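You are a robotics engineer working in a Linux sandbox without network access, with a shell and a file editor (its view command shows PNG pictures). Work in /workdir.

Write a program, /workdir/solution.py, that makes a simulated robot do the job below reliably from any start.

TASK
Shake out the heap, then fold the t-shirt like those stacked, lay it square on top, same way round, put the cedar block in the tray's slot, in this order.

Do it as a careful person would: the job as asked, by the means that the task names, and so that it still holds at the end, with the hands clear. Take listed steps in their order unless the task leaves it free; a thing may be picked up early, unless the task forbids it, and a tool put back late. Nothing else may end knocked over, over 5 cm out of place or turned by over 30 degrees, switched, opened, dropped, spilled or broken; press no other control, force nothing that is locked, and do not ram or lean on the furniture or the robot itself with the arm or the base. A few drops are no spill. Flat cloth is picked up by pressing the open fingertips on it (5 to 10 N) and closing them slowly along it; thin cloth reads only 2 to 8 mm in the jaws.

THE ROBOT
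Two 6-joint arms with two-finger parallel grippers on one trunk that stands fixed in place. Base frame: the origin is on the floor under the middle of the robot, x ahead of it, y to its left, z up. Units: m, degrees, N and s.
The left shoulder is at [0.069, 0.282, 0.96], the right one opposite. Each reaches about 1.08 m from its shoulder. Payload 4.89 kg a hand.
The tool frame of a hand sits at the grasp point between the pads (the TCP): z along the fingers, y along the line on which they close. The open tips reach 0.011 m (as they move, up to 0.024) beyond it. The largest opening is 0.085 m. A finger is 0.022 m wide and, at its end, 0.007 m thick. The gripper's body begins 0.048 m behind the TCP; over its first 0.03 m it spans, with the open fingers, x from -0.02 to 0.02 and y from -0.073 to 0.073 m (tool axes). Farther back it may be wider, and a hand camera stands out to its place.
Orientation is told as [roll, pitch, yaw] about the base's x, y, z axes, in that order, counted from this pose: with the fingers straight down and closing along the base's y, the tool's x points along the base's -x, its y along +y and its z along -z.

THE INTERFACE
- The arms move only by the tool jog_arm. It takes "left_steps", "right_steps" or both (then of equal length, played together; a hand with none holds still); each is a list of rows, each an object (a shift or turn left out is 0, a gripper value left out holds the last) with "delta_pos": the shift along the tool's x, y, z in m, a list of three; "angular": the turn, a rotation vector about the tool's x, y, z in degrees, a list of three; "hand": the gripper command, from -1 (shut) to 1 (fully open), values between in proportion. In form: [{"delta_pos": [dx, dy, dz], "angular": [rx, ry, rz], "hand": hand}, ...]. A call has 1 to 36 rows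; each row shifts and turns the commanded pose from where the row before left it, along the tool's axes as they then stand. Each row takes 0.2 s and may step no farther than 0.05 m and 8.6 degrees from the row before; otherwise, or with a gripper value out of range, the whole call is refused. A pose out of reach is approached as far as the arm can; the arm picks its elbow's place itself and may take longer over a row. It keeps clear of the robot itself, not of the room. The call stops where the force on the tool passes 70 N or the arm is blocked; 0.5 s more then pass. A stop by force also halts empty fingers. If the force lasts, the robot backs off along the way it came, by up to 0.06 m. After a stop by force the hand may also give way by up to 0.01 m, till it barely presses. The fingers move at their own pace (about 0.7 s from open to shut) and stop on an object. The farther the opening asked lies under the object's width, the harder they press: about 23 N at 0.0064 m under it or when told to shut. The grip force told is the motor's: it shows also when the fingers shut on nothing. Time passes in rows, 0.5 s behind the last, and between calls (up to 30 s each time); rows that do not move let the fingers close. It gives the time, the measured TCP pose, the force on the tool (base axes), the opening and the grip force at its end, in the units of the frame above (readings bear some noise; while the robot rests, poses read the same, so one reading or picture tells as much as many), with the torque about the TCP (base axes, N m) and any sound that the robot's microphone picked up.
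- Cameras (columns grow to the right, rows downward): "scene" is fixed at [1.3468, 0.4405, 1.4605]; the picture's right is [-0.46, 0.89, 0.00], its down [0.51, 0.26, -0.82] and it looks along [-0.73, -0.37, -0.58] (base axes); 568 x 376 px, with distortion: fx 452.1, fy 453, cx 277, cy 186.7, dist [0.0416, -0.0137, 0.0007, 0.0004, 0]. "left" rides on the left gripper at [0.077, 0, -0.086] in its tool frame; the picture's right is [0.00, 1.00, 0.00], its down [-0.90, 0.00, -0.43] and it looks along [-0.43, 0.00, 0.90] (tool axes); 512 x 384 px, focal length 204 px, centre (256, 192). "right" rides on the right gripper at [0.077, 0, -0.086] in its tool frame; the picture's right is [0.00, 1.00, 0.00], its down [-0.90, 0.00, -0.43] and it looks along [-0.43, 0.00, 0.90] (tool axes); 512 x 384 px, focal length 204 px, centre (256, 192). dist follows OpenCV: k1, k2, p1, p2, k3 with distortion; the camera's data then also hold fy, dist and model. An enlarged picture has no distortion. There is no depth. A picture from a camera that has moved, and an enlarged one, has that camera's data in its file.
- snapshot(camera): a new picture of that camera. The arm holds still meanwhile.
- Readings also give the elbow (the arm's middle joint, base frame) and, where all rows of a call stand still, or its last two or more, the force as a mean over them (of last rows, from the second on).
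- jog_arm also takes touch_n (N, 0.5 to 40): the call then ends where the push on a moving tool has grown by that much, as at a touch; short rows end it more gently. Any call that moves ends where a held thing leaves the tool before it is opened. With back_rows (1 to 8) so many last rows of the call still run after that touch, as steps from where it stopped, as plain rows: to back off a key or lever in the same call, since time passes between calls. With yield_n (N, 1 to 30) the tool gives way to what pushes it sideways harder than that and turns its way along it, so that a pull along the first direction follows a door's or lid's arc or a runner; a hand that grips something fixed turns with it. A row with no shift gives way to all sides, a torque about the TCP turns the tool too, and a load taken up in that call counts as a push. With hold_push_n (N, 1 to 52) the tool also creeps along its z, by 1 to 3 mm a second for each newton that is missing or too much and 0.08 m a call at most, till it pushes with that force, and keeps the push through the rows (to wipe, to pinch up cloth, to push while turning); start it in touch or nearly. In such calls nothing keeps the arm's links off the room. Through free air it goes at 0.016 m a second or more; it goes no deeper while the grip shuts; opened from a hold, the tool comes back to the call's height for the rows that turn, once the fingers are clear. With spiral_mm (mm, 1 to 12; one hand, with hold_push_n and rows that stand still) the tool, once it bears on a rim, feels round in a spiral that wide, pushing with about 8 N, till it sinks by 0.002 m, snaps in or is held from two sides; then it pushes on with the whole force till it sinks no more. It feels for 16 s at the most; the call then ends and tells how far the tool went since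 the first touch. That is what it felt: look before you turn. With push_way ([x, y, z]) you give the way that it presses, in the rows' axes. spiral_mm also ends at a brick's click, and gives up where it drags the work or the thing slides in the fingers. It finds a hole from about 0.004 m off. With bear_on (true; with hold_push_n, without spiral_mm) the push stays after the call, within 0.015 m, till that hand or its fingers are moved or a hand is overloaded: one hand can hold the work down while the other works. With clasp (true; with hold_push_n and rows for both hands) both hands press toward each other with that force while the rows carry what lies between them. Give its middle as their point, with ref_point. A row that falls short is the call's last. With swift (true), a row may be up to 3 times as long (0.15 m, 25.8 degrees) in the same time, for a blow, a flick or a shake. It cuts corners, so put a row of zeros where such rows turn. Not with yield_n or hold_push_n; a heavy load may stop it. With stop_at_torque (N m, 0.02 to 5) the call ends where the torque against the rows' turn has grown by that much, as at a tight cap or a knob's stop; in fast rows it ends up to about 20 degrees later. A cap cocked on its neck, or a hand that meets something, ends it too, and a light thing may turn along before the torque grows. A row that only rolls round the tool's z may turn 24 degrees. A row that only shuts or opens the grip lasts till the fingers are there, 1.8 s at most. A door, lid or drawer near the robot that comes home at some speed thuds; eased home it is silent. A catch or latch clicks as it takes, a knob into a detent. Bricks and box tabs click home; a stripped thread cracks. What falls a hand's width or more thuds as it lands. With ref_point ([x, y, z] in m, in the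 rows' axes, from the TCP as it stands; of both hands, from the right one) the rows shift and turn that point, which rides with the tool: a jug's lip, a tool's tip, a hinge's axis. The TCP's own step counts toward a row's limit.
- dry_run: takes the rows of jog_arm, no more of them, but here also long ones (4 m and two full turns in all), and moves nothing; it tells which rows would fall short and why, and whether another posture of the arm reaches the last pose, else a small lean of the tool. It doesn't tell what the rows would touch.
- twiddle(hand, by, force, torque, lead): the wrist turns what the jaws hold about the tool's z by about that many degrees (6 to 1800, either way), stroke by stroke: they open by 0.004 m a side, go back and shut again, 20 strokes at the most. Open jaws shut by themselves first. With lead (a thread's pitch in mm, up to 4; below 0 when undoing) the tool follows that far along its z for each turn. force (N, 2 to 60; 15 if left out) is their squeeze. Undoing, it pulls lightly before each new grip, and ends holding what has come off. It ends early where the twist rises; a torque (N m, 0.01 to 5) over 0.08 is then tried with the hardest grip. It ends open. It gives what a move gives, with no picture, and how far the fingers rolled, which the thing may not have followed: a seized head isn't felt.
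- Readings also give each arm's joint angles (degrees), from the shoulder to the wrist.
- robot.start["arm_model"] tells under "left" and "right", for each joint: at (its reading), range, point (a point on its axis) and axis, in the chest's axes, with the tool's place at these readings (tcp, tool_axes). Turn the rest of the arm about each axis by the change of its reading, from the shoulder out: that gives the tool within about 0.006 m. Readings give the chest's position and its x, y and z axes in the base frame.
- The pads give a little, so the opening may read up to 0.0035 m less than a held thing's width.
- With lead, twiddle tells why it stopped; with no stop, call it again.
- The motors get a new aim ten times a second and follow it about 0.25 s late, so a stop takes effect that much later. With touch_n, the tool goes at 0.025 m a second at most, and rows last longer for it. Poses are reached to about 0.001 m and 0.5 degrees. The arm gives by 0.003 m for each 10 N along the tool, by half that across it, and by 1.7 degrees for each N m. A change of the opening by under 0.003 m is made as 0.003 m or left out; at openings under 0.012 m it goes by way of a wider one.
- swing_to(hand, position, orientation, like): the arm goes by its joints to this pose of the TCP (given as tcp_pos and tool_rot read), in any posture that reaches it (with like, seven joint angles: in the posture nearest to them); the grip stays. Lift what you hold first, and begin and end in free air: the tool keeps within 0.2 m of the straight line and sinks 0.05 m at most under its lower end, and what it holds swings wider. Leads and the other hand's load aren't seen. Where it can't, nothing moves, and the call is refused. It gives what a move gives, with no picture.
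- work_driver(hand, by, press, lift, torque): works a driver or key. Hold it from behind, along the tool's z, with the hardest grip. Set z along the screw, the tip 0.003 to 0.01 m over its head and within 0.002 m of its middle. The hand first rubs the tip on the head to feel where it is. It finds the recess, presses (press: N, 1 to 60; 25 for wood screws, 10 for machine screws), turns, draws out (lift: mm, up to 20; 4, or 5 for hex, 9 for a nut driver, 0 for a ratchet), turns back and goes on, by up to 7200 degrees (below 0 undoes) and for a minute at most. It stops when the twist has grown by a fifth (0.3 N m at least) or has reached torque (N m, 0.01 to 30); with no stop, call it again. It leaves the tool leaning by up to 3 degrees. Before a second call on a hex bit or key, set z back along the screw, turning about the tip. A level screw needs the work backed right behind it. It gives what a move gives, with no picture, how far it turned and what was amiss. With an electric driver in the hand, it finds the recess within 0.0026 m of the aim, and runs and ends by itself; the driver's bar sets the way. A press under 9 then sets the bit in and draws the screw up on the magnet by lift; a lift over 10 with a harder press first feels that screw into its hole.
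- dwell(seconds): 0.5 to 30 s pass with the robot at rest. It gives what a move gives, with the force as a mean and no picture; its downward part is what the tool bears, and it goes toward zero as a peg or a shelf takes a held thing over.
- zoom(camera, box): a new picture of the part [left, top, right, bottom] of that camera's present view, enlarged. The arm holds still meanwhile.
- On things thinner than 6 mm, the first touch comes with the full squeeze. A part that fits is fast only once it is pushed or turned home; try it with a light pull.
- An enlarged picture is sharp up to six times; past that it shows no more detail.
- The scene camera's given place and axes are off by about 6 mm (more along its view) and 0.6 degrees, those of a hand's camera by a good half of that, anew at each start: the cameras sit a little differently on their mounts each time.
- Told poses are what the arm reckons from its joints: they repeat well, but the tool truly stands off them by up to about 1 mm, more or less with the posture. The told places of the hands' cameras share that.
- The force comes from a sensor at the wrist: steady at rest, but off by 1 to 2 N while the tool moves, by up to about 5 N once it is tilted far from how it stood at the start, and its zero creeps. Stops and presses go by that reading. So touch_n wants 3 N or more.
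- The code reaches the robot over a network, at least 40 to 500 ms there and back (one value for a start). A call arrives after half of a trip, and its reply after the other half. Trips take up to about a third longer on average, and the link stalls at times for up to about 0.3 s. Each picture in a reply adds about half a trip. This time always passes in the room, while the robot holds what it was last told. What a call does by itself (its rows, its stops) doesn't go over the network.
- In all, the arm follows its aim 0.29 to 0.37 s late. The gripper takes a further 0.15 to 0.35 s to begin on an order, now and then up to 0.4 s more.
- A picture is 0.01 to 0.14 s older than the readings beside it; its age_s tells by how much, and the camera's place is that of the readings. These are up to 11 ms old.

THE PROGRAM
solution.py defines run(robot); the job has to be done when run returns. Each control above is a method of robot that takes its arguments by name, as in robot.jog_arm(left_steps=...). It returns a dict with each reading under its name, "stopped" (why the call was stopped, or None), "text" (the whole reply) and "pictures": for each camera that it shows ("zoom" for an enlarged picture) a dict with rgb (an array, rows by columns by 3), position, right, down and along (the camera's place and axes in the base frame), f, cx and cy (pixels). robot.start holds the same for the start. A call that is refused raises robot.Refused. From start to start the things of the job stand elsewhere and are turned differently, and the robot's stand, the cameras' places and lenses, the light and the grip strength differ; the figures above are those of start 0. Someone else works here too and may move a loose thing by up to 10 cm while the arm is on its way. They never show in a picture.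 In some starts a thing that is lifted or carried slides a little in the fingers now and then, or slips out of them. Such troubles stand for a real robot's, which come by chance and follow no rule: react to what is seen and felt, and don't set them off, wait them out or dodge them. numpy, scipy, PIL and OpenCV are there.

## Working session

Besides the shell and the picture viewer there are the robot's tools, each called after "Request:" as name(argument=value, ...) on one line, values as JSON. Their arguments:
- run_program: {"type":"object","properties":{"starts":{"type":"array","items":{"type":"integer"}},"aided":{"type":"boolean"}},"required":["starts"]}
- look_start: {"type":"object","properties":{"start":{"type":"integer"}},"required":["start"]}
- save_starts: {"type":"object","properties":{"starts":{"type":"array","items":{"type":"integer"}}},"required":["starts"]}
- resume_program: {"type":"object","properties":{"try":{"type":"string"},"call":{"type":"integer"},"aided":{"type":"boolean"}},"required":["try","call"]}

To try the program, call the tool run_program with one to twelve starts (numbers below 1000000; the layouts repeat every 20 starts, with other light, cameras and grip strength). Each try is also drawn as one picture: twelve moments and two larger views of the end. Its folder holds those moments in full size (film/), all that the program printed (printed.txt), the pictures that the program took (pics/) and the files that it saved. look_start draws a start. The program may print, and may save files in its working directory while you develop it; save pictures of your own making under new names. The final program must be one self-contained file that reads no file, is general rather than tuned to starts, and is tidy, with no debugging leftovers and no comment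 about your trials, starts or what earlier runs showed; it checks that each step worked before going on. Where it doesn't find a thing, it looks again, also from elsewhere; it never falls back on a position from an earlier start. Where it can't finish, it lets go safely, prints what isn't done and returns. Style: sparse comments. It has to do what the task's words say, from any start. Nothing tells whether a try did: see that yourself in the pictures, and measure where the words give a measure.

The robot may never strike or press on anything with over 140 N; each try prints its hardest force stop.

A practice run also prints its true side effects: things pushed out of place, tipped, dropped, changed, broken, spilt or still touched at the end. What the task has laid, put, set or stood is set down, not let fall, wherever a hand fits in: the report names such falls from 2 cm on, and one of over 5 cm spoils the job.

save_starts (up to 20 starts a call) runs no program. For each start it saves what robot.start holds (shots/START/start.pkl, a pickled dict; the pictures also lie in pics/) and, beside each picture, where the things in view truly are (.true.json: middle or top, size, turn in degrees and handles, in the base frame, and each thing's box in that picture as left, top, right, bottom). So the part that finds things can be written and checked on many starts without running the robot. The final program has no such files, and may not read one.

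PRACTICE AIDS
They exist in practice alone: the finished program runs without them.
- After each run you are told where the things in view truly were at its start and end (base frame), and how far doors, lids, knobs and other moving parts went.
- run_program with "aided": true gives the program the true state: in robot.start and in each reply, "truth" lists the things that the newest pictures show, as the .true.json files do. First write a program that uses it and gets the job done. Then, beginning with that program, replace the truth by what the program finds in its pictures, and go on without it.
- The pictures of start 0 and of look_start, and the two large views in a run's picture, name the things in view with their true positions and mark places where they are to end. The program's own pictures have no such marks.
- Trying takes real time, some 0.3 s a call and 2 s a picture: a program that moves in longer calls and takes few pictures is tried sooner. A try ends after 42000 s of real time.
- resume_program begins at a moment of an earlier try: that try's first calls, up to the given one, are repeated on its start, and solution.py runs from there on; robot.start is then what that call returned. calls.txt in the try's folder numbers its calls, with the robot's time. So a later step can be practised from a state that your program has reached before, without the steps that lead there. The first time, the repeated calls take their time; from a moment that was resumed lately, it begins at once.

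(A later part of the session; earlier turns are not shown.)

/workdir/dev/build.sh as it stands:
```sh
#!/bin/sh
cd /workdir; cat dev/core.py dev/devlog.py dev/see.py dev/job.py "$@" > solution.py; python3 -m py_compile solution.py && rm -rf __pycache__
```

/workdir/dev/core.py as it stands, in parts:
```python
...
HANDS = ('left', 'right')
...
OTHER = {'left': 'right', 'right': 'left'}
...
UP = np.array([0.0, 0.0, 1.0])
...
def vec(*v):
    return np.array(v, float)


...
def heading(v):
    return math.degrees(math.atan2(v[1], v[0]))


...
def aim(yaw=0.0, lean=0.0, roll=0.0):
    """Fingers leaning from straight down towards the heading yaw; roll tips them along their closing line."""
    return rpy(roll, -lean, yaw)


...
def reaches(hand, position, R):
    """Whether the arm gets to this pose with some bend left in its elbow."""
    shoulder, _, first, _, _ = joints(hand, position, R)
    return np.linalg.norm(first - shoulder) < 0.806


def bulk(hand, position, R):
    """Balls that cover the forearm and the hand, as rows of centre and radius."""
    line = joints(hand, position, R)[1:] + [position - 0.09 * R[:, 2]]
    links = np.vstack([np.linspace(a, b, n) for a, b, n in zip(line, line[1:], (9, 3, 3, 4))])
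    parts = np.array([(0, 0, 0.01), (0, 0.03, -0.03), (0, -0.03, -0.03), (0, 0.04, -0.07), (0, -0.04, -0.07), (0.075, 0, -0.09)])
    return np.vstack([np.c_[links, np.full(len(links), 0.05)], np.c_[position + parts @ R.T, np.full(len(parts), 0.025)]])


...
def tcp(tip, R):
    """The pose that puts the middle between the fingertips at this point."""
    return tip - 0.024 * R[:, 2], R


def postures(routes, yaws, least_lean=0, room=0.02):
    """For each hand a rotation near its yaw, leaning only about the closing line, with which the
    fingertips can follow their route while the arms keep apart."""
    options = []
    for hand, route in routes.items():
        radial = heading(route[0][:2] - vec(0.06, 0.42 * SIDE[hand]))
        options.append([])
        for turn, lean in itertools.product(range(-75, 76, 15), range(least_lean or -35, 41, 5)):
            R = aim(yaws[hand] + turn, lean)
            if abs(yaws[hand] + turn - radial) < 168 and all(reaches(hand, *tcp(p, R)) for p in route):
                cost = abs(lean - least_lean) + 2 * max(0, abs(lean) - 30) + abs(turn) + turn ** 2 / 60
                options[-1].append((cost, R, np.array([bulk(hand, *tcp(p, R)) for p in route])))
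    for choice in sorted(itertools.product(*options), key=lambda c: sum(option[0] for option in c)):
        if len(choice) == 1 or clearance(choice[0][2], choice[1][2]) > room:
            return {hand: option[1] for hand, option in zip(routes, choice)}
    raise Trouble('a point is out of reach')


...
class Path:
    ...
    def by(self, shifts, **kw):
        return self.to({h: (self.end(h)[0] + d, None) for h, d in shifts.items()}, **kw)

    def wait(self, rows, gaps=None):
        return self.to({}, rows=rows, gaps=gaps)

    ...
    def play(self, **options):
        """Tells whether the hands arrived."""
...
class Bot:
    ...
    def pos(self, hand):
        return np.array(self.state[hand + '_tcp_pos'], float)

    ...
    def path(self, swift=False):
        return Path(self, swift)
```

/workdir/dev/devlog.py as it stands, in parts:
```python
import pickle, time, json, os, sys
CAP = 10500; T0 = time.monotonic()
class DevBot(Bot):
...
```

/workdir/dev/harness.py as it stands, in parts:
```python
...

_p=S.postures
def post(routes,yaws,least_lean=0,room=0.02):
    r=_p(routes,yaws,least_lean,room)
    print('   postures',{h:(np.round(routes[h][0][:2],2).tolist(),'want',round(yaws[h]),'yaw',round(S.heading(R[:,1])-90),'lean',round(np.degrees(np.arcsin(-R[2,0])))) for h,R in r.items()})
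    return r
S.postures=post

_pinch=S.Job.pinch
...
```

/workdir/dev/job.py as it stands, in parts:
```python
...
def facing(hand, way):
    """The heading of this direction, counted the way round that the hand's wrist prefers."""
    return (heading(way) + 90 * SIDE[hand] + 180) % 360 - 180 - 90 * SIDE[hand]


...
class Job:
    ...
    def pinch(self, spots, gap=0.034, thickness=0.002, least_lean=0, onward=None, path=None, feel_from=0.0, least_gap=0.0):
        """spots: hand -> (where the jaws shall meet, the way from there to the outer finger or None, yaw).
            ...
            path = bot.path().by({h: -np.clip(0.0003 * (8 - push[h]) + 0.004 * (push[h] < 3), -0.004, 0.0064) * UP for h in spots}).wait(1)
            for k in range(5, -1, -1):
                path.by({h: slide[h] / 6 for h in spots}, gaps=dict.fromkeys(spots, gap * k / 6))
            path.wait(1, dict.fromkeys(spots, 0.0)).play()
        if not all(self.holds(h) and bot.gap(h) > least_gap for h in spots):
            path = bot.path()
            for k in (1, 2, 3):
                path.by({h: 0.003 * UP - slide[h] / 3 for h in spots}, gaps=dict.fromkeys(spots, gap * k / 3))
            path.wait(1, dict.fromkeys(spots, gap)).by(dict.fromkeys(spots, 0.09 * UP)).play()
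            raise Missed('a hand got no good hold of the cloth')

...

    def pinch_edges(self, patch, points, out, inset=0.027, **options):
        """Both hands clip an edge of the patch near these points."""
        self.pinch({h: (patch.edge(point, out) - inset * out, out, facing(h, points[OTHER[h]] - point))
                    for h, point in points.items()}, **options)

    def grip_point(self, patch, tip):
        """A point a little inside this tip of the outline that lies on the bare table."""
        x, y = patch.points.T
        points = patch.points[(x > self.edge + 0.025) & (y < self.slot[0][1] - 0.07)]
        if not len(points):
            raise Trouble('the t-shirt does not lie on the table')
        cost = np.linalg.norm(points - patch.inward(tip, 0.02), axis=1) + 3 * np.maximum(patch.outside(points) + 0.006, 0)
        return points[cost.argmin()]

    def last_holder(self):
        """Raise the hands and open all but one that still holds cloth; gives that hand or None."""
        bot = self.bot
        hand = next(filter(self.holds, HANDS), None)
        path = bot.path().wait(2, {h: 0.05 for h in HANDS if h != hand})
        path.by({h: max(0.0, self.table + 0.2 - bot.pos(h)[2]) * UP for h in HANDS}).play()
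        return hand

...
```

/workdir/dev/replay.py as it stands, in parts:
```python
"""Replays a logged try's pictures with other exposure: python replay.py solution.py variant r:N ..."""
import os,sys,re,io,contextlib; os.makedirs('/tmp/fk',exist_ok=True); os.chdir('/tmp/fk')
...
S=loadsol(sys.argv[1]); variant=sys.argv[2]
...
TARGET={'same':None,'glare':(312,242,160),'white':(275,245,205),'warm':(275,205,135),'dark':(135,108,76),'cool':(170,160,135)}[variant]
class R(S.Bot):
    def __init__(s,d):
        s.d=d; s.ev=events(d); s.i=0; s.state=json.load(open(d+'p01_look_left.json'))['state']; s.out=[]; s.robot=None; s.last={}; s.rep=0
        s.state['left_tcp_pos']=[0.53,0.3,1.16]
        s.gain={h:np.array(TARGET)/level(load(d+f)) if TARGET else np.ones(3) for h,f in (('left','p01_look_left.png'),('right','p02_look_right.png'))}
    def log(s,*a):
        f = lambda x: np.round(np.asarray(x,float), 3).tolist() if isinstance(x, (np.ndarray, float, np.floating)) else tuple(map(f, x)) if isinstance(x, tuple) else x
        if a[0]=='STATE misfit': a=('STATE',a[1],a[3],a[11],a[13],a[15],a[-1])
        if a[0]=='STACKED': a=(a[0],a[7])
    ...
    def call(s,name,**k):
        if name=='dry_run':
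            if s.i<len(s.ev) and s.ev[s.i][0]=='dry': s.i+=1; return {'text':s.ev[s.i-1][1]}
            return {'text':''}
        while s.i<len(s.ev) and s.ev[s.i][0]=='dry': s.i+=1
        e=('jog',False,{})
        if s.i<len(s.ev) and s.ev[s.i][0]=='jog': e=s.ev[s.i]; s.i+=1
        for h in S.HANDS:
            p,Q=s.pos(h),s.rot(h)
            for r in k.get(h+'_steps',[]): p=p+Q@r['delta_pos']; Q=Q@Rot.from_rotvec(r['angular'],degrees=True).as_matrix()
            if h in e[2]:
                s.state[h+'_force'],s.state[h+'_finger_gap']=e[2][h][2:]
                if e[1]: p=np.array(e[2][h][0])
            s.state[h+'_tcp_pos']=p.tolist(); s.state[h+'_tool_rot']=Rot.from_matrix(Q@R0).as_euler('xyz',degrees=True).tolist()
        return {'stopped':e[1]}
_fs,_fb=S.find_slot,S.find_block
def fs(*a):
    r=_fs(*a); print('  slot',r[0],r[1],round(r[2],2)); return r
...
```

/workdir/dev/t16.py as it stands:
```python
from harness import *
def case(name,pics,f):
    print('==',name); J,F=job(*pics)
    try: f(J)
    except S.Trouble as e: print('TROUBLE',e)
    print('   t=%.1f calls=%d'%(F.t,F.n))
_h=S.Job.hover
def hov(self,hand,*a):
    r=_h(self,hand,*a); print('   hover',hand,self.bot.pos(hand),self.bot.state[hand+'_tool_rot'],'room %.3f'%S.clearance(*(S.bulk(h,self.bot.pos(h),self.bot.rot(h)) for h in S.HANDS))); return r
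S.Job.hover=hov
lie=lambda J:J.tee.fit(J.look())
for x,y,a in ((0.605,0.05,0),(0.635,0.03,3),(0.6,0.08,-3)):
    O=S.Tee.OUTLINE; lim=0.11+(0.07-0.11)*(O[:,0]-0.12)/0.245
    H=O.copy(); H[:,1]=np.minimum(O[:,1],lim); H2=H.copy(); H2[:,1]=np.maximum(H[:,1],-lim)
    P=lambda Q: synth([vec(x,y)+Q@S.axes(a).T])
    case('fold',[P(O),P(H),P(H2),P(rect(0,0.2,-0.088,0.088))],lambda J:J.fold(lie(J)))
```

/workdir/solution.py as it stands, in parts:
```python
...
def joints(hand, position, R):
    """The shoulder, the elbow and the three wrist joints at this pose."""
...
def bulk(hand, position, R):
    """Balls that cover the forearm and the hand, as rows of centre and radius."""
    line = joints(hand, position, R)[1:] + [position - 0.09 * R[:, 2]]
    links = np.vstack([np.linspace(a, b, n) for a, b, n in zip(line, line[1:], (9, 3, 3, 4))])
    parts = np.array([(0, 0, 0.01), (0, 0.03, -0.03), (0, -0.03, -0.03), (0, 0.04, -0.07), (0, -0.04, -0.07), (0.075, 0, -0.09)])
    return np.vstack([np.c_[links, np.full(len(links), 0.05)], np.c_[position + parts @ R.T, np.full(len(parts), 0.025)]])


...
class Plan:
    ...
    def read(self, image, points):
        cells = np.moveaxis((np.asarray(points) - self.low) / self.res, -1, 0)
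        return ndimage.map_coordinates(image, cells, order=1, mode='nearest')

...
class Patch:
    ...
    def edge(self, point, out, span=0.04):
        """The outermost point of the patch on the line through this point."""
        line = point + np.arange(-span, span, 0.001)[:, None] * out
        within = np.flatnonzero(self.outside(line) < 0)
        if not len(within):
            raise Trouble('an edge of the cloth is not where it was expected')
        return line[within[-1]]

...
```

```bash
cd /workdir/dev; python - <<'E'
s=open('replay.py').read()
s=s.replace("""            for r in k.get(h+'_steps',[]): p=p+Q@r['delta_pos']; Q=Q@Rot.from_rotvec(r['angular'],degrees=True).as_matrix()
""","""            near=[]
            for r in k.get(h+'_steps',[]):
                for _ in range(3):
                    near.append(lever(h,p+Q@r['delta_pos']*(_+1)/3,Q@Rot.from_rotvec(np.array(r['angular'])*(_+1)/3,degrees=True).as_matrix()))
                p=p+Q@r['delta_pos']; Q=Q@Rot.from_rotvec(r['angular'],degrees=True).as_matrix()
            if near and min(near)[0]<0.06:
                import traceback; print('LEVER',h,min(near),[f.name for f in traceback.extract_stack()[-5:-2]])
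""")
s=s.replace("class R(S.Bot):","""LEV=np.linspace((0.964,-0.225,1.264),(1.12,-0.24,1.03),12)
def lever(h,p,Q):
    j=S.joints(h,p,Q); balls=np.vstack([S.bulk(h,p,Q)+(0,0,0,0.012),[np.r_[j[3],0.085],np.r_[j[4],0.085]]])
    d=np.linalg.norm(balls[:,None,:3]-LEV,axis=-1).min(1)-balls[:,3]
    return round(float(d.min()),3),int(d.argmin()),p.round(2).tolist()
class R(S.Bot):""")
open('replay.py','w').write(s)
E
python replay.py /workdir/solution.py same 016:31 016:32 016:33 016:34 016:37 017:20 017:21 017:23 | grep -v Done & python replay.py /workdir/solution.py same 017:25 017:26 017:27 017:28 017:29 017:36 017:38 017:30 | grep -v Done; wait; grep LEVER /tmp/rp/*same_solution.txt | sed 's/.*rp.//; s/_same_solution.txt:LEVER//' | tr -d "'"
```

```text
017:30 same DESYNC wanted pilelaid, log has []
016_33 right (0.02, 26, [0.96, -0.08, 0.94]) [take_edge, pinch_edges, pinch]
016_33 right (0.052, 26, [0.96, -0.08, 0.88]) [take_edge, pinch_edges, pinch]
016_33 right (0.038, 26, [0.95, -0.08, 0.93]) [spread_by_hem, hang, carry]
016_34 right (0.03, 26, [0.99, -0.07, 0.94]) [take_edge, pinch_edges, pinch]
016_34 right (0.048, 26, [0.98, -0.07, 0.93]) [spread_by_hem, hang, carry]
017_25 right (0.013, 26, [0.96, -0.1, 0.94]) [take_edge, pinch_edges, pinch]
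017_25 right (0.044, 26, [0.96, -0.1, 0.88]) [take_edge, pinch_edges, pinch]
017_25 right (-0.009, 26, [0.96, -0.1, 0.98]) [take_edge, pinch_edges, pinch]
017_25 right (-0.045, 26, [0.96, -0.1, 1.05]) [do_shirt, shake_out, last_holder]
017_25 right (0.012, 26, [0.92, -0.11, 1.0]) [clear_block, views, retire]
017_25 right (0.014, 26, [0.96, -0.09, 0.94]) [take_edge, pinch_edges, pinch]
017_25 right (0.045, 26, [0.96, -0.09, 0.88]) [take_edge, pinch_edges, pinch]
017_25 right (-0.009, 26, [0.96, -0.09, 0.98]) [take_edge, pinch_edges, pinch]
017_25 right (-0.044, 26, [0.96, -0.09, 1.05]) [do_shirt, shake_out, last_holder]
017_25 right (0.003, 26, [0.92, -0.11, 1.01]) [clear_block, views, retire]
017_25 right (0.025, 26, [0.96, -0.09, 0.94]) [take_edge, pinch_edges, pinch]
017_25 right (0.055, 26, [0.96, -0.09, 0.88]) [take_edge, pinch_edges, pinch]
017_25 right (0.042, 26, [0.95, -0.08, 0.93]) [spread_by_hem, change_hands, carry]
017_25 right (0.049, 26, [0.96, -0.1, 0.98]) [fold_side, fold_over, pinch]
017_25 right (0.049, 26, [0.96, -0.1, 0.98]) [look, views, retire]
017_25 right (0.057, 26, [0.98, -0.03, 0.94]) [fold_in_half, fold_over, pinch]
017_26 right (0.016, 26, [0.96, -0.09, 0.94]) [take_edge, pinch_edges, pinch]
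017_26 right (0.047, 26, [0.96, -0.09, 0.88]) [take_edge, pinch_edges, pinch]
017_26 right (0.033, 26, [0.94, -0.08, 0.93]) [spread_by_hem, hang, carry]
017_30 right (0.057, 24, [1.0, -0.07, 1.16]) [spread_by_ends, lay, carry]
017_30 right (0.057, 24, [1.0, -0.07, 1.16]) [spread_by_ends, lay, carry]
017_30 right (0.024, 26, [0.96, -0.08, 0.94]) [take_edge, pinch_edges, pinch]
017_30 right (0.055, 26, [0.96, -0.08, 0.88]) [take_edge, pinch_edges, pinch]
017_30 right (0.042, 26, [0.95, -0.08, 0.93]) [spread_by_hem, change_hands, carry]
017_30 right (0.027, 26, [0.97, -0.1, 0.94]) [take_edge, pinch_edges, pinch]
017_30 right (0.059, 26, [0.97, -0.1, 0.88]) [take_edge, pinch_edges, pinch]
017_30 right (0.044, 26, [0.95, -0.09, 0.93]) [spread_by_hem, hang, carry]
017_36 right (0.057, 26, [0.98, -0.02, 0.94]) [fold_in_half, fold_over, pinch]
017_38 right (0.011, 26, [0.93, -0.14, 0.94]) [take_edge, pinch_edges, pinch]
017_38 right (0.042, 26, [0.93, -0.14, 0.88]) [take_edge, pinch_edges, pinch]
017_38 right (0.028, 26, [0.91, -0.14, 0.93]) [spread_by_hem, hang, carry]
```

```bash
cd /workdir/dev; python - <<'E'
s=open('core.py').read()
s=s.replace('''def bulk(hand, position, R):''','''def overreach(position, R):
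    """How far the wrist stands out towards the tall things at the back of the table, on the right."""
    x, y, z = position - 0.242 * R[:, 2]
    return max(0.0, x + z - 2.06) if y < -0.12 else 0.0


def bulk(hand, position, R):''')
s=s.replace('''+ abs(turn) + turn ** 2 / 60
''','''+ abs(turn) + turn ** 2 / 60
                cost += 2000 * max(overreach(*tcp(p, R)) for p in route)
''')
open('core.py','w').write(s)
s=open('job.py').read()
s=s.replace('''            path.wait(1, dict.fromkeys(spots, gap)).by(dict.fromkeys(spots, 0.09 * UP)).play()
''','''            path.wait(1, dict.fromkeys(spots, gap)).by(dict.fromkeys(spots, 0.04 * UP)).by(dict.fromkeys(spots, vec(-0.05, 0, 0.04))).play()
''')
old=s[s.index("    def pinch_edges"):s.index("    def grip_point")]
s=s.replace(old,'''    def pinch_edges(self, patch, points, out, inset=0.027, path=None):
        """Both hands clip an edge of the patch near these points; after a miss, once more and deeper."""
        def spots(depth):
            return {h: (patch.edge(point, out) - depth * out, out, facing(h, points[OTHER[h]] - point)) for h, point in points.items()}

        try:
            self.pinch(spots(inset), path=path)
        except Missed as miss:
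            print('Gripping again:', miss)
            self.pinch(spots(0.035), gap=0.046)

''')
s=s.replace('''        path.by({h: max(0.0, self.table + 0.2 - bot.pos(h)[2]) * UP for h in HANDS}).play()
''','''        back = max(0.0, *(bot.pos(h)[0] - self.edge - 0.22 for h in HANDS))
        path.by({h: vec(-back, 0, max(0.0, self.table + 0.2 - bot.pos(h)[2])) for h in HANDS}).play()
''')
open('job.py','w').write(s)
s=open('replay.py').read()
s=s.replace("_fs,_fb=S.find_slot","""_p=S.postures
def post(routes,yaws,least_lean=0,room=0.02):
    r=_p(routes,yaws,least_lean,room)
    if 'right' in r and routes['right'][0][0]>0.85: R=r['right']; print('POSTURE',np.round(routes['right'][0][:2],2).tolist(),'want',round(yaws['right']),'yaw',round(S.heading(R[:,1])-90),'lean',round(np.degrees(np.arcsin(-R[2,0]))))
    return r
S.postures=post
_fs,_fb=S.find_slot""")
open('replay.py','w').write(s)
E
sh build.sh; A="016:31 016:32 016:33 016:34 016:37 017:20 017:21 017:23"; B="017:25 017:26 017:27 017:28 017:29 017:36 017:38 017:30"
(python replay.py /workdir/solution.py same $A;python replay.py /workdir/dev/solution_017.py same $A) | grep -v Done & (python replay.py /workdir/solution.py same $B; python replay.py /workdir/dev/solution_017.py same $B) | grep -v Done; wait
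grep LEVER /tmp/rp/*same_solution.txt | sed 's/.*rp.//; s/_same_solution.txt:LEVER//' | tr -d "'" | awk '{v=substr($3,2)+0; if (v<0.04) print}'; cd /tmp/rp; for f in *_same_solution_017.txt; do diff <(grep POSTURE $f) <(grep POSTURE ${f/_017.txt/.txt}) | grep '^[<>]' | tr '\n' ' ' | sed 's/POSTURE//g'; echo " ${f:0:6}"; done
```

```text
017:30 same DESYNC wanted pilelaid, log has []
017:29 same DESYNC wanted look_left, log has []
017:30 same DESYNC wanted pilelaid, log has []
016_33 right (0.02, 26, [0.96, -0.08, 0.94]) [take_edge, pinch_edges, pinch]
016_33 right (0.038, 26, [0.95, -0.08, 0.93]) [spread_by_hem, hang, carry]
016_34 right (0.03, 26, [0.99, -0.07, 0.94]) [take_edge, pinch_edges, pinch]
017_25 right (0.023, 26, [0.95, -0.1, 0.94]) [take_edge, pinch_edges, pinch]
017_25 right (0.027, 26, [0.95, -0.1, 0.93]) [take_edge, pinch_edges, pinch]
017_25 right (0.025, 26, [0.95, -0.1, 0.93]) [take_edge, pinch_edges, pinch]
017_25 right (-0.039, 26, [0.97, -0.1, 1.03]) [take_edge, pinch_edges, pinch]
017_25 right (-0.003, 26, [0.92, -0.1, 1.07]) [do_shirt, shake_out, last_holder]
017_25 right (0.023, 26, [0.96, -0.09, 0.94]) [take_edge, pinch_edges, pinch]
017_25 right (0.027, 26, [0.96, -0.09, 0.93]) [take_edge, pinch_edges, pinch]
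017_25 right (0.025, 26, [0.95, -0.1, 0.93]) [take_edge, pinch_edges, pinch]
017_25 right (-0.05, 26, [0.97, -0.1, 1.05]) [take_edge, pinch_edges, pinch]
017_25 right (-0.004, 26, [0.92, -0.1, 1.09]) [do_shirt, shake_out, last_holder]
017_25 right (0.032, 26, [0.96, -0.09, 0.94]) [take_edge, pinch_edges, pinch]
017_26 right (0.016, 26, [0.96, -0.09, 0.94]) [take_edge, pinch_edges, pinch]
017_26 right (0.033, 26, [0.94, -0.08, 0.93]) [spread_by_hem, hang, carry]
017_30 right (0.024, 26, [0.96, -0.08, 0.94]) [take_edge, pinch_edges, pinch]
017_30 right (0.027, 26, [0.97, -0.1, 0.94]) [take_edge, pinch_edges, pinch]
017_38 right (0.025, 26, [0.93, -0.15, 0.94]) [take_edge, pinch_edges, pinch]
<  [0.86, -0.09] want 90 yaw -270 lean 0 >  [0.86, -0.09] want 91 yaw -269 lean 0  016_31
 016_32
 016_33
 016_34
 016_37
 017_20
 017_21
 017_23
<  [0.96, -0.08] want 91 yaw 76 lean 30 <  [0.96, -0.08] want 91 yaw 76 lean 30 >  [0.96, -0.08] want 91 yaw 76 lean 35 >  [0.96, -0.08] want 91 yaw 76 lean 35 >  [0.96, -0.08] want 91 yaw 76 lean 35 >  [0.96, -0.08] want 91 yaw 76 lean 35 <  [0.97, -0.07] want 94 yaw 64 lean 25 >  [0.97, -0.07] want 94 yaw 64 lean 30  017_25
 017_26
 017_27
 017_28
 017_29
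>  [0.9, -0.05] want 180 yaw -180 lean -10 >  [0.9, -0.04] want 180 yaw -180 lean -10  017_30
 017_36
<  [0.93, -0.14] want 79 yaw 79 lean 15 >  [0.93, -0.14] want 79 yaw 79 lean 25  017_38
```

```bash
cd /workdir/dev; grep -h -B1 "LEVER.*0.0[12]" /tmp/rp/017_26_same_solution.txt /tmp/rp/016_33_same_solution.txt /tmp/rp/017_30_same_solution.txt; grep -h "jog.*\[0.9[56]., -0.0[89].*0.88" ../runs/017_start26/log.txt ../runs/016_start33/log.txt | cut -c1-220; python - <<'E'
from harness import *
for yaw,lean in ((91,35),(76,30),(76,35),(61,25),(61,30),(61,35),(46,25),(46,30)):
    R=S.aim(yaw,lean); p,_=S.tcp(vec(0.96,-0.09,0.915),R); w=p-0.242*R[:,2]
    LEV=np.linspace((0.964,-0.225,1.264),(1.12,-0.24,1.03),12)
    print(yaw,lean,w,round(S.overreach(p,R),3),round(np.linalg.norm(LEV-w,axis=1).min()-0.085,3),S.reaches('right',p,R))
E
```

```text
POSTURE [0.96, -0.07] want 93 yaw 78 lean 35
LEVER right (0.016, 26, [0.96, -0.09, 0.94]) ['take_edge', 'pinch_edges', 'pinch']
--
POSTURE [0.97, -0.07] want 89 yaw 74 lean 35
LEVER right (0.02, 26, [0.96, -0.08, 0.94]) ['take_edge', 'pinch_edges', 'pinch']
--
POSTURE [0.97, -0.07] want 84 yaw 69 lean 30
LEVER right (0.024, 26, [0.96, -0.08, 0.94]) ['take_edge', 'pinch_edges', 'pinch']
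--
POSTURE [0.97, -0.08] want 92 yaw 62 lean 30
LEVER right (0.027, 26, [0.97, -0.1, 0.94]) ['take_edge', 'pinch_edges', 'pinch']
#58 jog_arm n=19 t=120.3 real=109  {'swift': True} | l [0.955, 0.197, 0.886] [26, -18, -99] F[-0.4, -0.9, 1.4] g0.0044 | r [0.955, -0.087, 0.887] [-26, -18, 99] F[-0.8, 1.5, 0.1] g0.0017
#51 jog_arm n=8 t=116.9 real=26  {'swift': True} | l [0.964, 0.19, 0.881] [0, -25, -75] F[-0.7, 0.6, -0.9] g0.0339 | r [0.962, -0.083, 0.882] [0, -35, 74] F[0.0, 0.6, 1.0] g0.0339
#58 jog_arm n=19 t=134.4 real=117  {'swift': True} | l [0.958, 0.193, 0.887] [27, -18, -99] F[-1.9, 0.1, -0.5] g0.0029 | r [0.958, -0.083, 0.888] [-27, -18, 99] F[0.2, 1.4, 0.7] g0.0029
#81 jog_arm n=8 t=164.8 real=31  {'swift': True} | l [0.71, -0.111, 0.882] [0, -35, 0] F[-1.4, -0.2, -0.2] g0.0316 | r [0.957, -0.087, 0.882] [0, -30, 15] F[0.7, 0.8, 1.0] g0.0319Traceback (most recent call last):
  File "<stdin>", line 1, in <module>
  File "/workdir/dev/harness.py", line 2, in <module>
    from fake import *
ModuleNotFoundError: No module named 'fake'
```

```bash
cd /workdir/dev; sed -i 's/^CAP = 10500/CAP = 11000/' devlog.py; sh build.sh; timeout 250 python t16.py 2>&1 | grep -v postures | tail -12 | cut -c1-200
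```

```text
FOLD held left [0.031 0.025 0.019] 0.03636921339760748
FOLD held left [0.031 0.025 0.019] 0.03636921339760748
   dry 5
   dry 8
   hover right [ 0.635 -0.012  1.13 ] [-1.8222943822901487e-15, 0.0, -1.2916120828927286e-14] room 0.148
FOLD held right [0.029 0.023 0.017] 0.03392103407212091
FOLD held right [0.029 0.023 0.017] 0.03392103407212091
FOLD held right [0.029 0.023 0.017] 0.03392103407212091
FOLD sides [[ 0.032  0.026  0.019  0.01  -0.002 -0.014]
 [ 0.029  0.023  0.017  0.008 -0.004 -0.016]]
TROUBLE the side folds did not come out straight
   t=36.4 calls=17
```

Request:
run_program(starts=[1040,1022,1010,1032,1006,1009,1030,1029,1037,1021,1025,1018])

```text
start 1040: the program ran to its end; ended at 332 s after 193 calls; force stops 0; side effects: none; picture: runs/021_start1040/film.png
truly, at the start (base frame, m): yellow t-shirt middle [0.821, 0.065, 0.887], its own corners (two of the hem, then the upper outer ends) [[0.888, 0.098, 0.854], [0.819, 0.1, 0.852], [0.756, 0.138, 0.855], [0.856, -0.025, 0.855]], the middle of its top edge [0.758, 0.02, 0.859], 18% lying open; cedar block middle [0.726, -0.266, 0.86], turned -108.0 degrees; tray's slot top [0.772, 0.399, 0.858], turned -94.0 degrees
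truly, at the end (base frame, m): yellow t-shirt middle [0.776, 0.549, 0.933], its own corners (two of the hem, then the upper outer ends) [[0.867, 0.569, 0.929], [0.85, 0.511, 0.928], [0.787, 0.551, 0.927], [0.797, 0.61, 0.931]], the middle of its top edge [0.877, 0.554, 0.927], 28% lying open; cedar block middle [0.773, 0.397, 0.868], turned -94.0 degrees; tray's slot top [0.771, 0.398, 0.858], turned -94.0 degrees; eyelet press lever middle [1.045, -0.23, 1.149], turned to -0.0 degrees (shut 0.0, open 50.0)
truly, parts that move: eyelet press lever turns from 0 (shut) to 50 (open) degrees: -0 at the start, -0 to -0 on the way, -0 at the end; work table second drawer slides from 0 (shut) to 296 (open) mm: 0 at the start, 0 to 0 on the way, 0 at the end; work table third drawer slides from 0 (shut) to 296 (open) mm: 0 at the start, 0 to 0 on the way, 0 at the end; eyelet press ram slides from 0 (shut) to 22 (open) mm: -0 at the start, -0 to -0 on the way, -0 at the end; label printer print button slides from 0 (shut) to 2 (open) mm: -0 at the start, -0 to -0 on the way, -0 at the end; label printer power switch turns from -7 (shut) to 7 (open) degrees: -7 at the start, -7 to -7 on the way, -7 at the end; parcel scale tare button slides from 0 (shut) to 2 (open) mm: -0 at the start, -0 to -0 on the way, -0 at the end; label printer lid turns from 0 (shut) to 100 (open) degrees: -0 at the start, -0 to -0 on the way, -0 at the end
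Spreading the t-shirt again: a point is out of reach
Done: the t-shirt is on the pile and the cedar block in the slot.

start 1022: the program ran to its end; ended at 282 s after 147 calls; force stops 0; side effects: none; picture: runs/021_start1022/film.png
truly, at the start (base frame, m): yellow t-shirt middle [0.821, 0.065, 0.887], its own corners (two of the hem, then the upper outer ends) [[0.888, 0.097, 0.854], [0.819, 0.099, 0.852], [0.757, 0.137, 0.855], [0.856, -0.025, 0.855]], the middle of its top edge [0.758, 0.02, 0.859], 18% lying open; cedar block middle [0.709, -0.27, 0.86], turned -120.0 degrees; tray's slot top [0.768, 0.395, 0.858], turned -92.0 degrees
truly, at the end (base frame, m): yellow t-shirt middle [0.755, 0.543, 0.933], its own corners (two of the hem, then the upper outer ends) [[0.866, 0.599, 0.921], [0.826, 0.494, 0.933], [0.783, 0.549, 0.925], [0.776, 0.536, 0.93]], the middle of its top edge [0.855, 0.533, 0.921], 29% lying open; cedar block middle [0.766, 0.395, 0.868], turned -92.0 degrees; tray's slot top [0.769, 0.394, 0.858], turned -92.0 degrees; eyelet press lever middle [1.045, -0.23, 1.149], turned to -0.0 degrees (shut 0.0, open 50.0)
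truly, parts that move: eyelet press lever turns from 0 (shut) to 50 (open) degrees: -0 at the start, -0 to -0 on the way, -0 at the end; work table second drawer slides from 0 (shut) to 296 (open) mm: 0 at the start, 0 to 0 on the way, 0 at the end; work table third drawer slides from 0 (shut) to 296 (open) mm: 0 at the start, 0 to 0 on the way, 0 at the end; eyelet press ram slides from 0 (shut) to 22 (open) mm: -0 at the start, -0 to -0 on the way, -0 at the end; label printer power switch turns from -7 (shut) to 7 (open) degrees: -7 at the start, -7 to -7 on the way, -7 at the end; label printer lid turns from 0 (shut) to 100 (open) degrees: -0 at the start, -0 to -0 on the way, -0 at the end; heat press heat dial turns from 0 (shut) to 180 (open) degrees: 0 at the start, 0 to 0 on the way, 0 at the end
Done: the t-shirt is on the pile and the cedar block in the slot.

start 1010: the program ran to its end; ended at 245 s after 135 calls; force stops 0; side effects: none; picture: runs/021_start1010/film.png
truly, at the start (base frame, m): yellow t-shirt middle [0.819, 0.076, 0.887], its own corners (two of the hem, then the upper outer ends) [[0.752, 0.043, 0.854], [0.821, 0.041, 0.852], [0.883, 0.003, 0.855], [0.784, 0.165, 0.855]], the middle of its top edge [0.882, 0.12, 0.859], 18% lying open; cedar block middle [0.734, -0.266, 0.86], turned -91.0 degrees; tray's slot top [0.74, 0.387, 0.858], turned -94.0 degrees
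truly, at the end (base frame, m): yellow t-shirt middle [0.746, 0.535, 0.934], its own corners (two of the hem, then the upper outer ends) [[0.841, 0.593, 0.929], [0.83, 0.493, 0.924], [0.743, 0.468, 0.934], [0.785, 0.521, 0.929]], the middle of its top edge [0.841, 0.525, 0.921], 27% lying open; cedar block middle [0.743, 0.389, 0.868], turned -94.0 degrees; tray's slot top [0.739, 0.388, 0.858], turned -94.0 degrees; eyelet press lever middle [1.045, -0.23, 1.149], turned to -0.0 degrees (shut 0.0, open 50.0)
truly, parts that move: eyelet press lever turns from 0 (shut) to 50 (open) degrees: -0 at the start, -0 to -0 on the way, -0 at the end; work table third drawer slides from 0 (shut) to 296 (open) mm: 0 at the start, 0 to 0 on the way, 0 at the end; work table second drawer slides from 0 (shut) to 296 (open) mm: 0 at the start, 0 to 0 on the way, 0 at the end; eyelet press ram slides from 0 (shut) to 22 (open) mm: -0 at the start, -0 to -0 on the way, -0 at the end; label printer power switch turns from -7 (shut) to 7 (open) degrees: -7 at the start, -7 to -7 on the way, -7 at the end; label printer lid turns from 0 (shut) to 100 (open) degrees: -0 at the start, -0 to -0 on the way, -0 at the end; heat press heat dial turns from 0 (shut) to 180 (open) degrees: 0 at the start, 0 to 0 on the way, 0 at the end
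Done: the t-shirt is on the pile and the cedar block in the slot.

start 1032: the program ran to its end; ended at 431 s after 175 calls; force stops 0; side effects: child tee is still touched; picture: runs/021_start1032/film.png
truly, at the start (base frame, m): yellow t-shirt middle [0.819, 0.076, 0.887], its own corners (two of the hem, then the upper outer ends) [[0.752, 0.043, 0.854], [0.821, 0.041, 0.852], [0.883, 0.003, 0.855], [0.784, 0.165, 0.855]], the middle of its top edge [0.882, 0.12, 0.859], 18% lying open; cedar block middle [0.708, -0.229, 0.86], turned -93.0 degrees; tray's slot top [0.755, 0.37, 0.858], turned -87.0 degrees; folded green t-shirt middle [0.747, 0.52, 0.909], turned -87.0 degrees
truly, at the end (base frame, m): yellow t-shirt middle [0.707, 0.023, 0.858], its own corners (two of the hem, then the upper outer ends) [[0.661, 0.261, 0.87], [0.786, 0.079, 0.852], [0.637, -0.184, 0.851], [0.829, 0.144, 0.851]], the middle of its top edge [0.783, -0.09, 0.852], 50% lying open; cedar block middle [0.708, -0.229, 0.86], turned -93.0 degrees; tray's slot top [0.755, 0.37, 0.858], turned -87.0 degrees; wooden tray middle [0.749, 0.479, 0.859], turned -87.0 degrees; blank coaster middle [0.82, -0.52, 0.852], turned 96.0 degrees; folded blue t-shirt middle [0.743, 0.52, 0.868], turned -88.0 degrees; folded green t-shirt middle [0.747, 0.52, 0.909], turned -87.0 degrees; folded white t-shirt middle [0.748, 0.528, 0.888], turned -85.0 degrees
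truly, parts that move: eyelet press lever turns from 0 (shut) to 50 (open) degrees: -0 at the start, -0 to -0 on the way, -0 at the end; work table third drawer slides from 0 (shut) to 296 (open) mm: 0 at the start, 0 to 0 on the way, 0 at the end; work table second drawer slides from 0 (shut) to 296 (open) mm: 0 at the start, 0 to 0 on the way, 0 at the end; eyelet press ram slides from 0 (shut) to 22 (open) mm: -0 at the start, -0 to -0 on the way, -0 at the end; label printer power switch turns from -7 (shut) to 7 (open) degrees: -7 at the start, -7 to -7 on the way, -7 at the end; heat press heat dial turns from 0 (shut) to 180 (open) degrees: 0 at the start, 0 to 0 on the way, 0 at the end; work table fourth drawer slides from 0 (shut) to 296 (open) mm: 0 at the start, 0 to 0 on the way, 0 at the end; label printer lid turns from 0 (shut) to 100 (open) degrees: -0 at the start, -0 to -0 on the way, -0 at the end
Gripping again: a hand got no good hold of the cloth
Gripping again: a hand got no good hold of the cloth
Starting over with the t-shirt: a hand got no good hold of the cloth
Spreading the t-shirt again: a point is out of reach
cap

start 1006: the program ran to its end; ended at 246 s after 143 calls; force stops 0; side effects: none; picture: runs/021_start1006/film.png
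truly, at the start (base frame, m): yellow t-shirt middle [0.821, 0.065, 0.887], its own corners (two of the hem, then the upper outer ends) [[0.888, 0.097, 0.854], [0.819, 0.099, 0.852], [0.757, 0.137, 0.855], [0.856, -0.025, 0.855]], the middle of its top edge [0.758, 0.02, 0.859], 18% lying open; cedar block middle [0.737, -0.242, 0.86], turned -62.0 degrees; tray's slot top [0.793, 0.362, 0.858], turned -80.0 degrees
truly, at the end (base frame, m): yellow t-shirt middle [0.754, 0.513, 0.933], its own corners (two of the hem, then the upper outer ends) [[0.817, 0.567, 0.92], [0.845, 0.471, 0.932], [0.79, 0.523, 0.929], [0.781, 0.558, 0.927]], the middle of its top edge [0.857, 0.526, 0.92], 29% lying open; cedar block middle [0.793, 0.364, 0.868], turned -79.0 degrees; tray's slot top [0.792, 0.364, 0.858], turned -79.0 degrees; eyelet press lever middle [1.045, -0.23, 1.149], turned to -0.0 degrees (shut 0.0, open 50.0)
truly, parts that move: eyelet press lever turns from 0 (shut) to 50 (open) degrees: -0 at the start, -0 to -0 on the way, -0 at the end; work table second drawer slides from 0 (shut) to 296 (open) mm: 0 at the start, 0 to 0 on the way, 0 at the end; work table third drawer slides from 0 (shut) to 296 (open) mm: 0 at the start, 0 to 0 on the way, 0 at the end; eyelet press ram slides from 0 (shut) to 22 (open) mm: -0 at the start, -0 to -0 on the way, -0 at the end; label printer power switch turns from -7 (shut) to 7 (open) degrees: -7 at the start, -7 to -7 on the way, -7 at the end; label printer lid turns from 0 (shut) to 100 (open) degrees: -0 at the start, -0 to -0 on the way, -0 at the end; heat press heat dial turns from 0 (shut) to 180 (open) degrees: 0 at the start, 0 to 0 on the way, 0 at the end
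Done: the t-shirt is on the pile and the cedar block in the slot.

start 1009: the program ran to its end; ended at 300 s after 147 calls; force stops 0; side effects: none; picture: runs/021_start1009/film.png
truly, at the start (base frame, m): yellow t-shirt middle [0.821, 0.065, 0.887], its own corners (two of the hem, then the upper outer ends) [[0.888, 0.098, 0.854], [0.819, 0.1, 0.852], [0.756, 0.138, 0.855], [0.856, -0.025, 0.855]], the middle of its top edge [0.758, 0.02, 0.859], 18% lying open; cedar block middle [0.706, -0.245, 0.86], turned -94.0 degrees; tray's slot top [0.78, 0.398, 0.858], turned -91.0 degrees; wooden tray middle [0.781, 0.507, 0.859], turned -91.0 degrees; folded green t-shirt middle [0.781, 0.549, 0.909], turned -90.0 degrees
truly, at the end (base frame, m): yellow t-shirt middle [0.777, 0.553, 0.931], its own corners (two of the hem, then the upper outer ends) [[0.863, 0.603, 0.927], [0.852, 0.467, 0.924], [0.812, 0.573, 0.928], [0.816, 0.601, 0.935]], the middle of its top edge [0.881, 0.544, 0.919], 30% lying open; cedar block middle [0.78, 0.401, 0.868], turned -91.0 degrees; tray's slot top [0.778, 0.401, 0.858], turned -91.0 degrees; eyelet press lever middle [1.045, -0.23, 1.149], turned to -0.0 degrees (shut 0.0, open 50.0)
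truly, parts that move: eyelet press lever turns from 0 (shut) to 50 (open) degrees: -0 at the start, -0 to -0 on the way, -0 at the end; work table second drawer slides from 0 (shut) to 296 (open) mm: 0 at the start, 0 to 0 on the way, 0 at the end; work table third drawer slides from 0 (shut) to 296 (open) mm: 0 at the start, 0 to 0 on the way, 0 at the end; eyelet press ram slides from 0 (shut) to 22 (open) mm: -0 at the start, -0 to -0 on the way, -0 at the end; label printer power switch turns from -7 (shut) to 7 (open) degrees: -7 at the start, -7 to -7 on the way, -7 at the end; heat press heat dial turns from 0 (shut) to 180 (open) degrees: 0 at the start, 0 to 0 on the way, 0 at the end; label printer lid turns from 0 (shut) to 100 (open) degrees: -0 at the start, -0 to -0 on the way, -0 at the end
Done: the t-shirt is on the pile and the cedar block in the slot.

start 1030: the program ran to its end; ended at 341 s after 167 calls; force stops 0; side effects: none; picture: runs/021_start1030/film.png
truly, at the start (base frame, m): yellow t-shirt middle [0.819, 0.076, 0.887], its own corners (two of the hem, then the upper outer ends) [[0.752, 0.043, 0.854], [0.821, 0.041, 0.852], [0.883, 0.003, 0.855], [0.784, 0.165, 0.855]], the middle of its top edge [0.882, 0.12, 0.859], 18% lying open; cedar block middle [0.734, -0.266, 0.86], turned -91.0 degrees; tray's slot top [0.74, 0.387, 0.858], turned -94.0 degrees; folded green t-shirt middle [0.751, 0.538, 0.909], turned -94.0 degrees; wooden tray middle [0.747, 0.496, 0.859], turned -94.0 degrees; folded white t-shirt middle [0.752, 0.543, 0.888], turned -93.0 degrees; folded blue t-shirt middle [0.746, 0.537, 0.868], turned -95.0 degrees
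truly, at the end (base frame, m): yellow t-shirt middle [0.729, 0.543, 0.933], its own corners (two of the hem, then the upper outer ends) [[0.825, 0.577, 0.927], [0.815, 0.489, 0.928], [0.754, 0.525, 0.924], [0.723, 0.586, 0.927]], the middle of its top edge [0.824, 0.527, 0.925], 26% lying open; cedar block middle [0.736, 0.387, 0.868], turned -94.0 degrees; tray's slot top [0.739, 0.387, 0.858], turned -94.0 degrees; eyelet press lever middle [1.045, -0.23, 1.149], turned to -0.0 degrees (shut 0.0, open 50.0)
truly, parts that move: eyelet press lever turns from 0 (shut) to 50 (open) degrees: -0 at the start, -0 to -0 on the way, -0 at the end; work table third drawer slides from 0 (shut) to 296 (open) mm: 0 at the start, 0 to 0 on the way, 0 at the end; work table second drawer slides from 0 (shut) to 296 (open) mm: 0 at the start, 0 to 0 on the way, 0 at the end; eyelet press ram slides from 0 (shut) to 22 (open) mm: -0 at the start, -0 to -0 on the way, -0 at the end; label printer power switch turns from -7 (shut) to 7 (open) degrees: -7 at the start, -7 to -7 on the way, -7 at the end; heat press heat dial turns from 0 (shut) to 180 (open) degrees: 0 at the start, 0 to 0 on the way, 0 at the end; label printer lid turns from 0 (shut) to 100 (open) degrees: -0 at the start, -0 to -0 on the way, -0 at the end
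Done: the t-shirt is on the pile and the cedar block in the slot.

start 1029: the program ran to its end; ended at 288 s after 169 calls; force stops 0; side effects: none; picture: runs/021_start1029/film.png
truly, at the start (base frame, m): yellow t-shirt middle [0.821, 0.065, 0.887], its own corners (two of the hem, then the upper outer ends) [[0.888, 0.097, 0.854], [0.819, 0.099, 0.852], [0.757, 0.137, 0.855], [0.856, -0.025, 0.855]], the middle of its top edge [0.758, 0.02, 0.859], 18% lying open; cedar block middle [0.706, -0.246, 0.86], turned -94.0 degrees; tray's slot top [0.78, 0.398, 0.858], turned -91.0 degrees
truly, at the end (base frame, m): yellow t-shirt middle [0.767, 0.547, 0.935], its own corners (two of the hem, then the upper outer ends) [[0.871, 0.596, 0.928], [0.845, 0.517, 0.92], [0.814, 0.543, 0.944], [0.789, 0.561, 0.942]], the middle of its top edge [0.862, 0.561, 0.921], 26% lying open; cedar block middle [0.777, 0.392, 0.868], turned -92.0 degrees; tray's slot top [0.778, 0.392, 0.858], turned -91.0 degrees; eyelet press lever middle [1.045, -0.23, 1.149], turned to -0.0 degrees (shut 0.0, open 50.0)
truly, parts that move: eyelet press lever turns from 0 (shut) to 50 (open) degrees: -0 at the start, -0 to -0 on the way, -0 at the end; work table second drawer slides from 0 (shut) to 296 (open) mm: 0 at the start, 0 to 0 on the way, 0 at the end; work table third drawer slides from 0 (shut) to 296 (open) mm: 0 at the start, 0 to 0 on the way, 0 at the end; eyelet press ram slides from 0 (shut) to 22 (open) mm: -0 at the start, -0 to -0 on the way, -0 at the end; label printer power switch turns from -7 (shut) to 7 (open) degrees: -7 at the start, -7 to -7 on the way, -7 at the end; label printer lid turns from 0 (shut) to 100 (open) degrees: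 -0 at the start, -0 to -0 on the way, -0 at the end; heat press heat dial turns from 0 (shut) to 180 (open) degrees: 0 at the start, 0 to 0 on the way, 0 at the end
Gripping again: a hand got no good hold of the cloth
Done: the t-shirt is on the pile and the cedar block in the slot.

start 1037: the program ran to its end; ended at 293 s after 161 calls; force stops 0; side effects: none; picture: runs/021_start1037/film.png
truly, at the start (base frame, m): yellow t-shirt middle [0.819, 0.076, 0.887], its own corners (two of the hem, then the upper outer ends) [[0.752, 0.043, 0.854], [0.821, 0.041, 0.852], [0.883, 0.003, 0.855], [0.784, 0.165, 0.855]], the middle of its top edge [0.882, 0.12, 0.859], 18% lying open; cedar block middle [0.716, -0.232, 0.86], turned -67.0 degrees; tray's slot top [0.752, 0.391, 0.858], turned -100.0 degrees; folded green t-shirt middle [0.778, 0.54, 0.909], turned -99.0 degrees; wooden tray middle [0.77, 0.499, 0.859], turned -100.0 degrees
truly, at the end (base frame, m): yellow t-shirt middle [0.765, 0.544, 0.933], its own corners (two of the hem, then the upper outer ends) [[0.857, 0.61, 0.925], [0.833, 0.491, 0.925], [0.779, 0.477, 0.934], [0.77, 0.606, 0.935]], the middle of its top edge [0.866, 0.524, 0.921], 29% lying open; cedar block middle [0.751, 0.394, 0.868], turned -98.0 degrees; tray's slot top [0.753, 0.394, 0.858], turned -99.0 degrees; eyelet press lever middle [1.045, -0.23, 1.149], turned to -0.0 degrees (shut 0.0, open 50.0)
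truly, parts that move: eyelet press lever turns from 0 (shut) to 50 (open) degrees: -0 at the start, -0 to -0 on the way, -0 at the end; work table second drawer slides from 0 (shut) to 296 (open) mm: 0 at the start, 0 to 0 on the way, 0 at the end; work table third drawer slides from 0 (shut) to 296 (open) mm: 0 at the start, 0 to 0 on the way, 0 at the end; eyelet press ram slides from 0 (shut) to 22 (open) mm: -0 at the start, -0 to -0 on the way, -0 at the end; label printer power switch turns from -7 (shut) to 7 (open) degrees: -7 at the start, -7 to -7 on the way, -7 at the end; heat press heat dial turns from 0 (shut) to 180 (open) degrees: 0 at the start, 0 to 0 on the way, 0 at the end; label printer lid turns from 0 (shut) to 100 (open) degrees: -0 at the start, -0 to -0 on the way, -0 at the end
Done: the t-shirt is on the pile and the cedar block in the slot.

start 1021: the program ran to its end; ended at 329 s after 175 calls; force stops 0; side effects: none; picture: runs/021_start1021/film.png
truly, at the start (base frame, m): yellow t-shirt middle [0.819, 0.076, 0.887], its own corners (two of the hem, then the upper outer ends) [[0.752, 0.043, 0.854], [0.821, 0.041, 0.852], [0.883, 0.003, 0.855], [0.784, 0.165, 0.855]], the middle of its top edge [0.882, 0.12, 0.859], 18% lying open; cedar block middle [0.704, -0.244, 0.86], turned -66.0 degrees; tray's slot top [0.773, 0.376, 0.858], turned -83.0 degrees; folded green t-shirt middle [0.754, 0.526, 0.909], turned -83.0 degrees; wooden tray middle [0.759, 0.484, 0.859], turned -83.0 degrees; folded white t-shirt middle [0.754, 0.534, 0.888], turned -82.0 degrees; folded blue t-shirt middle [0.75, 0.527, 0.868], turned -84.0 degrees
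truly, at the end (base frame, m): yellow t-shirt middle [0.741, 0.523, 0.932], its own corners (two of the hem, then the upper outer ends) [[0.827, 0.591, 0.924], [0.848, 0.484, 0.926], [0.732, 0.514, 0.924], [0.736, 0.555, 0.928]], the middle of its top edge [0.839, 0.526, 0.924], 28% lying open; cedar block middle [0.771, 0.376, 0.868], turned -83.0 degrees; tray's slot top [0.772, 0.376, 0.858], turned -83.0 degrees; eyelet press lever middle [1.045, -0.23, 1.149], turned to -0.0 degrees (shut 0.0, open 50.0)
truly, parts that move: eyelet press lever turns from 0 (shut) to 50 (open) degrees: -0 at the start, -0 to -0 on the way, -0 at the end; work table second drawer slides from 0 (shut) to 296 (open) mm: 0 at the start, 0 to 0 on the way, 0 at the end; work table third drawer slides from 0 (shut) to 296 (open) mm: 0 at the start, 0 to 0 on the way, 0 at the end; eyelet press ram slides from 0 (shut) to 22 (open) mm: -0 at the start, -0 to -0 on the way, -0 at the end; label printer power switch turns from -7 (shut) to 7 (open) degrees: -7 at the start, -7 to -7 on the way, -7 at the end; heat press heat dial turns from 0 (shut) to 180 (open) degrees: 0 at the start, 0 to 0 on the way, 0 at the end; label printer lid turns from 0 (shut) to 100 (open) degrees: -0 at the start, -0 to -0 on the way, -0 at the end
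Done: the t-shirt is on the pile and the cedar block in the slot.

start 1025: the program ran to its end; ended at 294 s after 149 calls; force stops 0; side effects: none; picture: runs/021_start1025/film.png
truly, at the start (base frame, m): yellow t-shirt middle [0.821, 0.065, 0.887], its own corners (two of the hem, then the upper outer ends) [[0.888, 0.098, 0.854], [0.819, 0.1, 0.852], [0.756, 0.138, 0.855], [0.856, -0.025, 0.855]], the middle of its top edge [0.758, 0.02, 0.859], 18% lying open; cedar block middle [0.703, -0.238, 0.86], turned -89.0 degrees; tray's slot top [0.751, 0.385, 0.858], turned -87.0 degrees
truly, at the end (base frame, m): yellow t-shirt middle [0.729, 0.541, 0.932], its own corners (two of the hem, then the upper outer ends) [[0.813, 0.614, 0.924], [0.806, 0.53, 0.931], [0.762, 0.56, 0.929], [0.76, 0.518, 0.933]], the middle of its top edge [0.832, 0.549, 0.92], 29% lying open; cedar block middle [0.75, 0.389, 0.868], turned -85.0 degrees; tray's slot top [0.752, 0.39, 0.858], turned -86.0 degrees; eyelet press lever middle [1.045, -0.23, 1.149], turned to -0.0 degrees (shut 0.0, open 50.0)
truly, parts that move: eyelet press lever turns from 0 (shut) to 50 (open) degrees: -0 at the start, -0 to -0 on the way, -0 at the end; work table second drawer slides from 0 (shut) to 296 (open) mm: 0 at the start, 0 to 0 on the way, 0 at the end; work table third drawer slides from 0 (shut) to 296 (open) mm: 0 at the start, 0 to 0 on the way, 0 at the end; eyelet press ram slides from 0 (shut) to 22 (open) mm: -0 at the start, -0 to -0 on the way, -0 at the end; label printer power switch turns from -7 (shut) to 7 (open) degrees: -7 at the start, -7 to -7 on the way, -7 at the end; label printer lid turns from 0 (shut) to 100 (open) degrees: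 -0 at the start, -0 to -0 on the way, -0 at the end; heat press heat dial turns from 0 (shut) to 180 (open) degrees: 0 at the start, 0 to 0 on the way, 0 at the end
Done: the t-shirt is on the pile and the cedar block in the slot.

start 1018: the program ran to its end; ended at 265 s after 160 calls; force stops 0; side effects: none; picture: runs/021_start1018/film.png
truly, at the start (base frame, m): yellow t-shirt middle [0.821, 0.065, 0.887], its own corners (two of the hem, then the upper outer ends) [[0.888, 0.097, 0.854], [0.819, 0.099, 0.852], [0.757, 0.137, 0.855], [0.856, -0.025, 0.855]], the middle of its top edge [0.758, 0.02, 0.859], 18% lying open; cedar block middle [0.73, -0.24, 0.86], turned -64.0 degrees; tray's slot top [0.749, 0.369, 0.858], turned -94.0 degrees; folded green t-shirt middle [0.759, 0.519, 0.909], turned -94.0 degrees; wooden tray middle [0.756, 0.478, 0.859], turned -94.0 degrees; folded white t-shirt middle [0.761, 0.524, 0.888], turned -93.0 degrees; folded blue t-shirt middle [0.754, 0.518, 0.868], turned -95.0 degrees
truly, at the end (base frame, m): yellow t-shirt middle [0.759, 0.519, 0.931], its own corners (two of the hem, then the upper outer ends) [[0.844, 0.553, 0.927], [0.834, 0.428, 0.928], [0.8, 0.55, 0.931], [0.78, 0.516, 0.933]], the middle of its top edge [0.86, 0.512, 0.915], 29% lying open; cedar block middle [0.75, 0.37, 0.868], turned -95.0 degrees; tray's slot top [0.748, 0.368, 0.858], turned -94.0 degrees; eyelet press lever middle [1.045, -0.23, 1.149], turned to -0.0 degrees (shut 0.0, open 50.0)
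truly, parts that move: eyelet press lever turns from 0 (shut) to 50 (open) degrees: -0 at the start, -0 to -0 on the way, -0 at the end; work table second drawer slides from 0 (shut) to 296 (open) mm: 0 at the start, 0 to 0 on the way, 0 at the end; work table third drawer slides from 0 (shut) to 296 (open) mm: 0 at the start, 0 to 0 on the way, 0 at the end; eyelet press ram slides from 0 (shut) to 22 (open) mm: -0 at the start, -0 to -0 on the way, -0 at the end; label printer power switch turns from -7 (shut) to 7 (open) degrees: -7 at the start, -7 to -7 on the way, -7 at the end; parcel scale tare button slides from 0 (shut) to 2 (open) mm: -0 at the start, -0 to -0 on the way, -0 at the end; label printer lid turns from 0 (shut) to 100 (open) degrees: -0 at the start, -0 to -0 on the way, -0 at the end; heat press heat dial turns from 0 (shut) to 180 (open) degrees: 0 at the start, 0 to 0 on the way, 0 at the end
Done: the t-shirt is on the pile and the cedar block in the slot.
```

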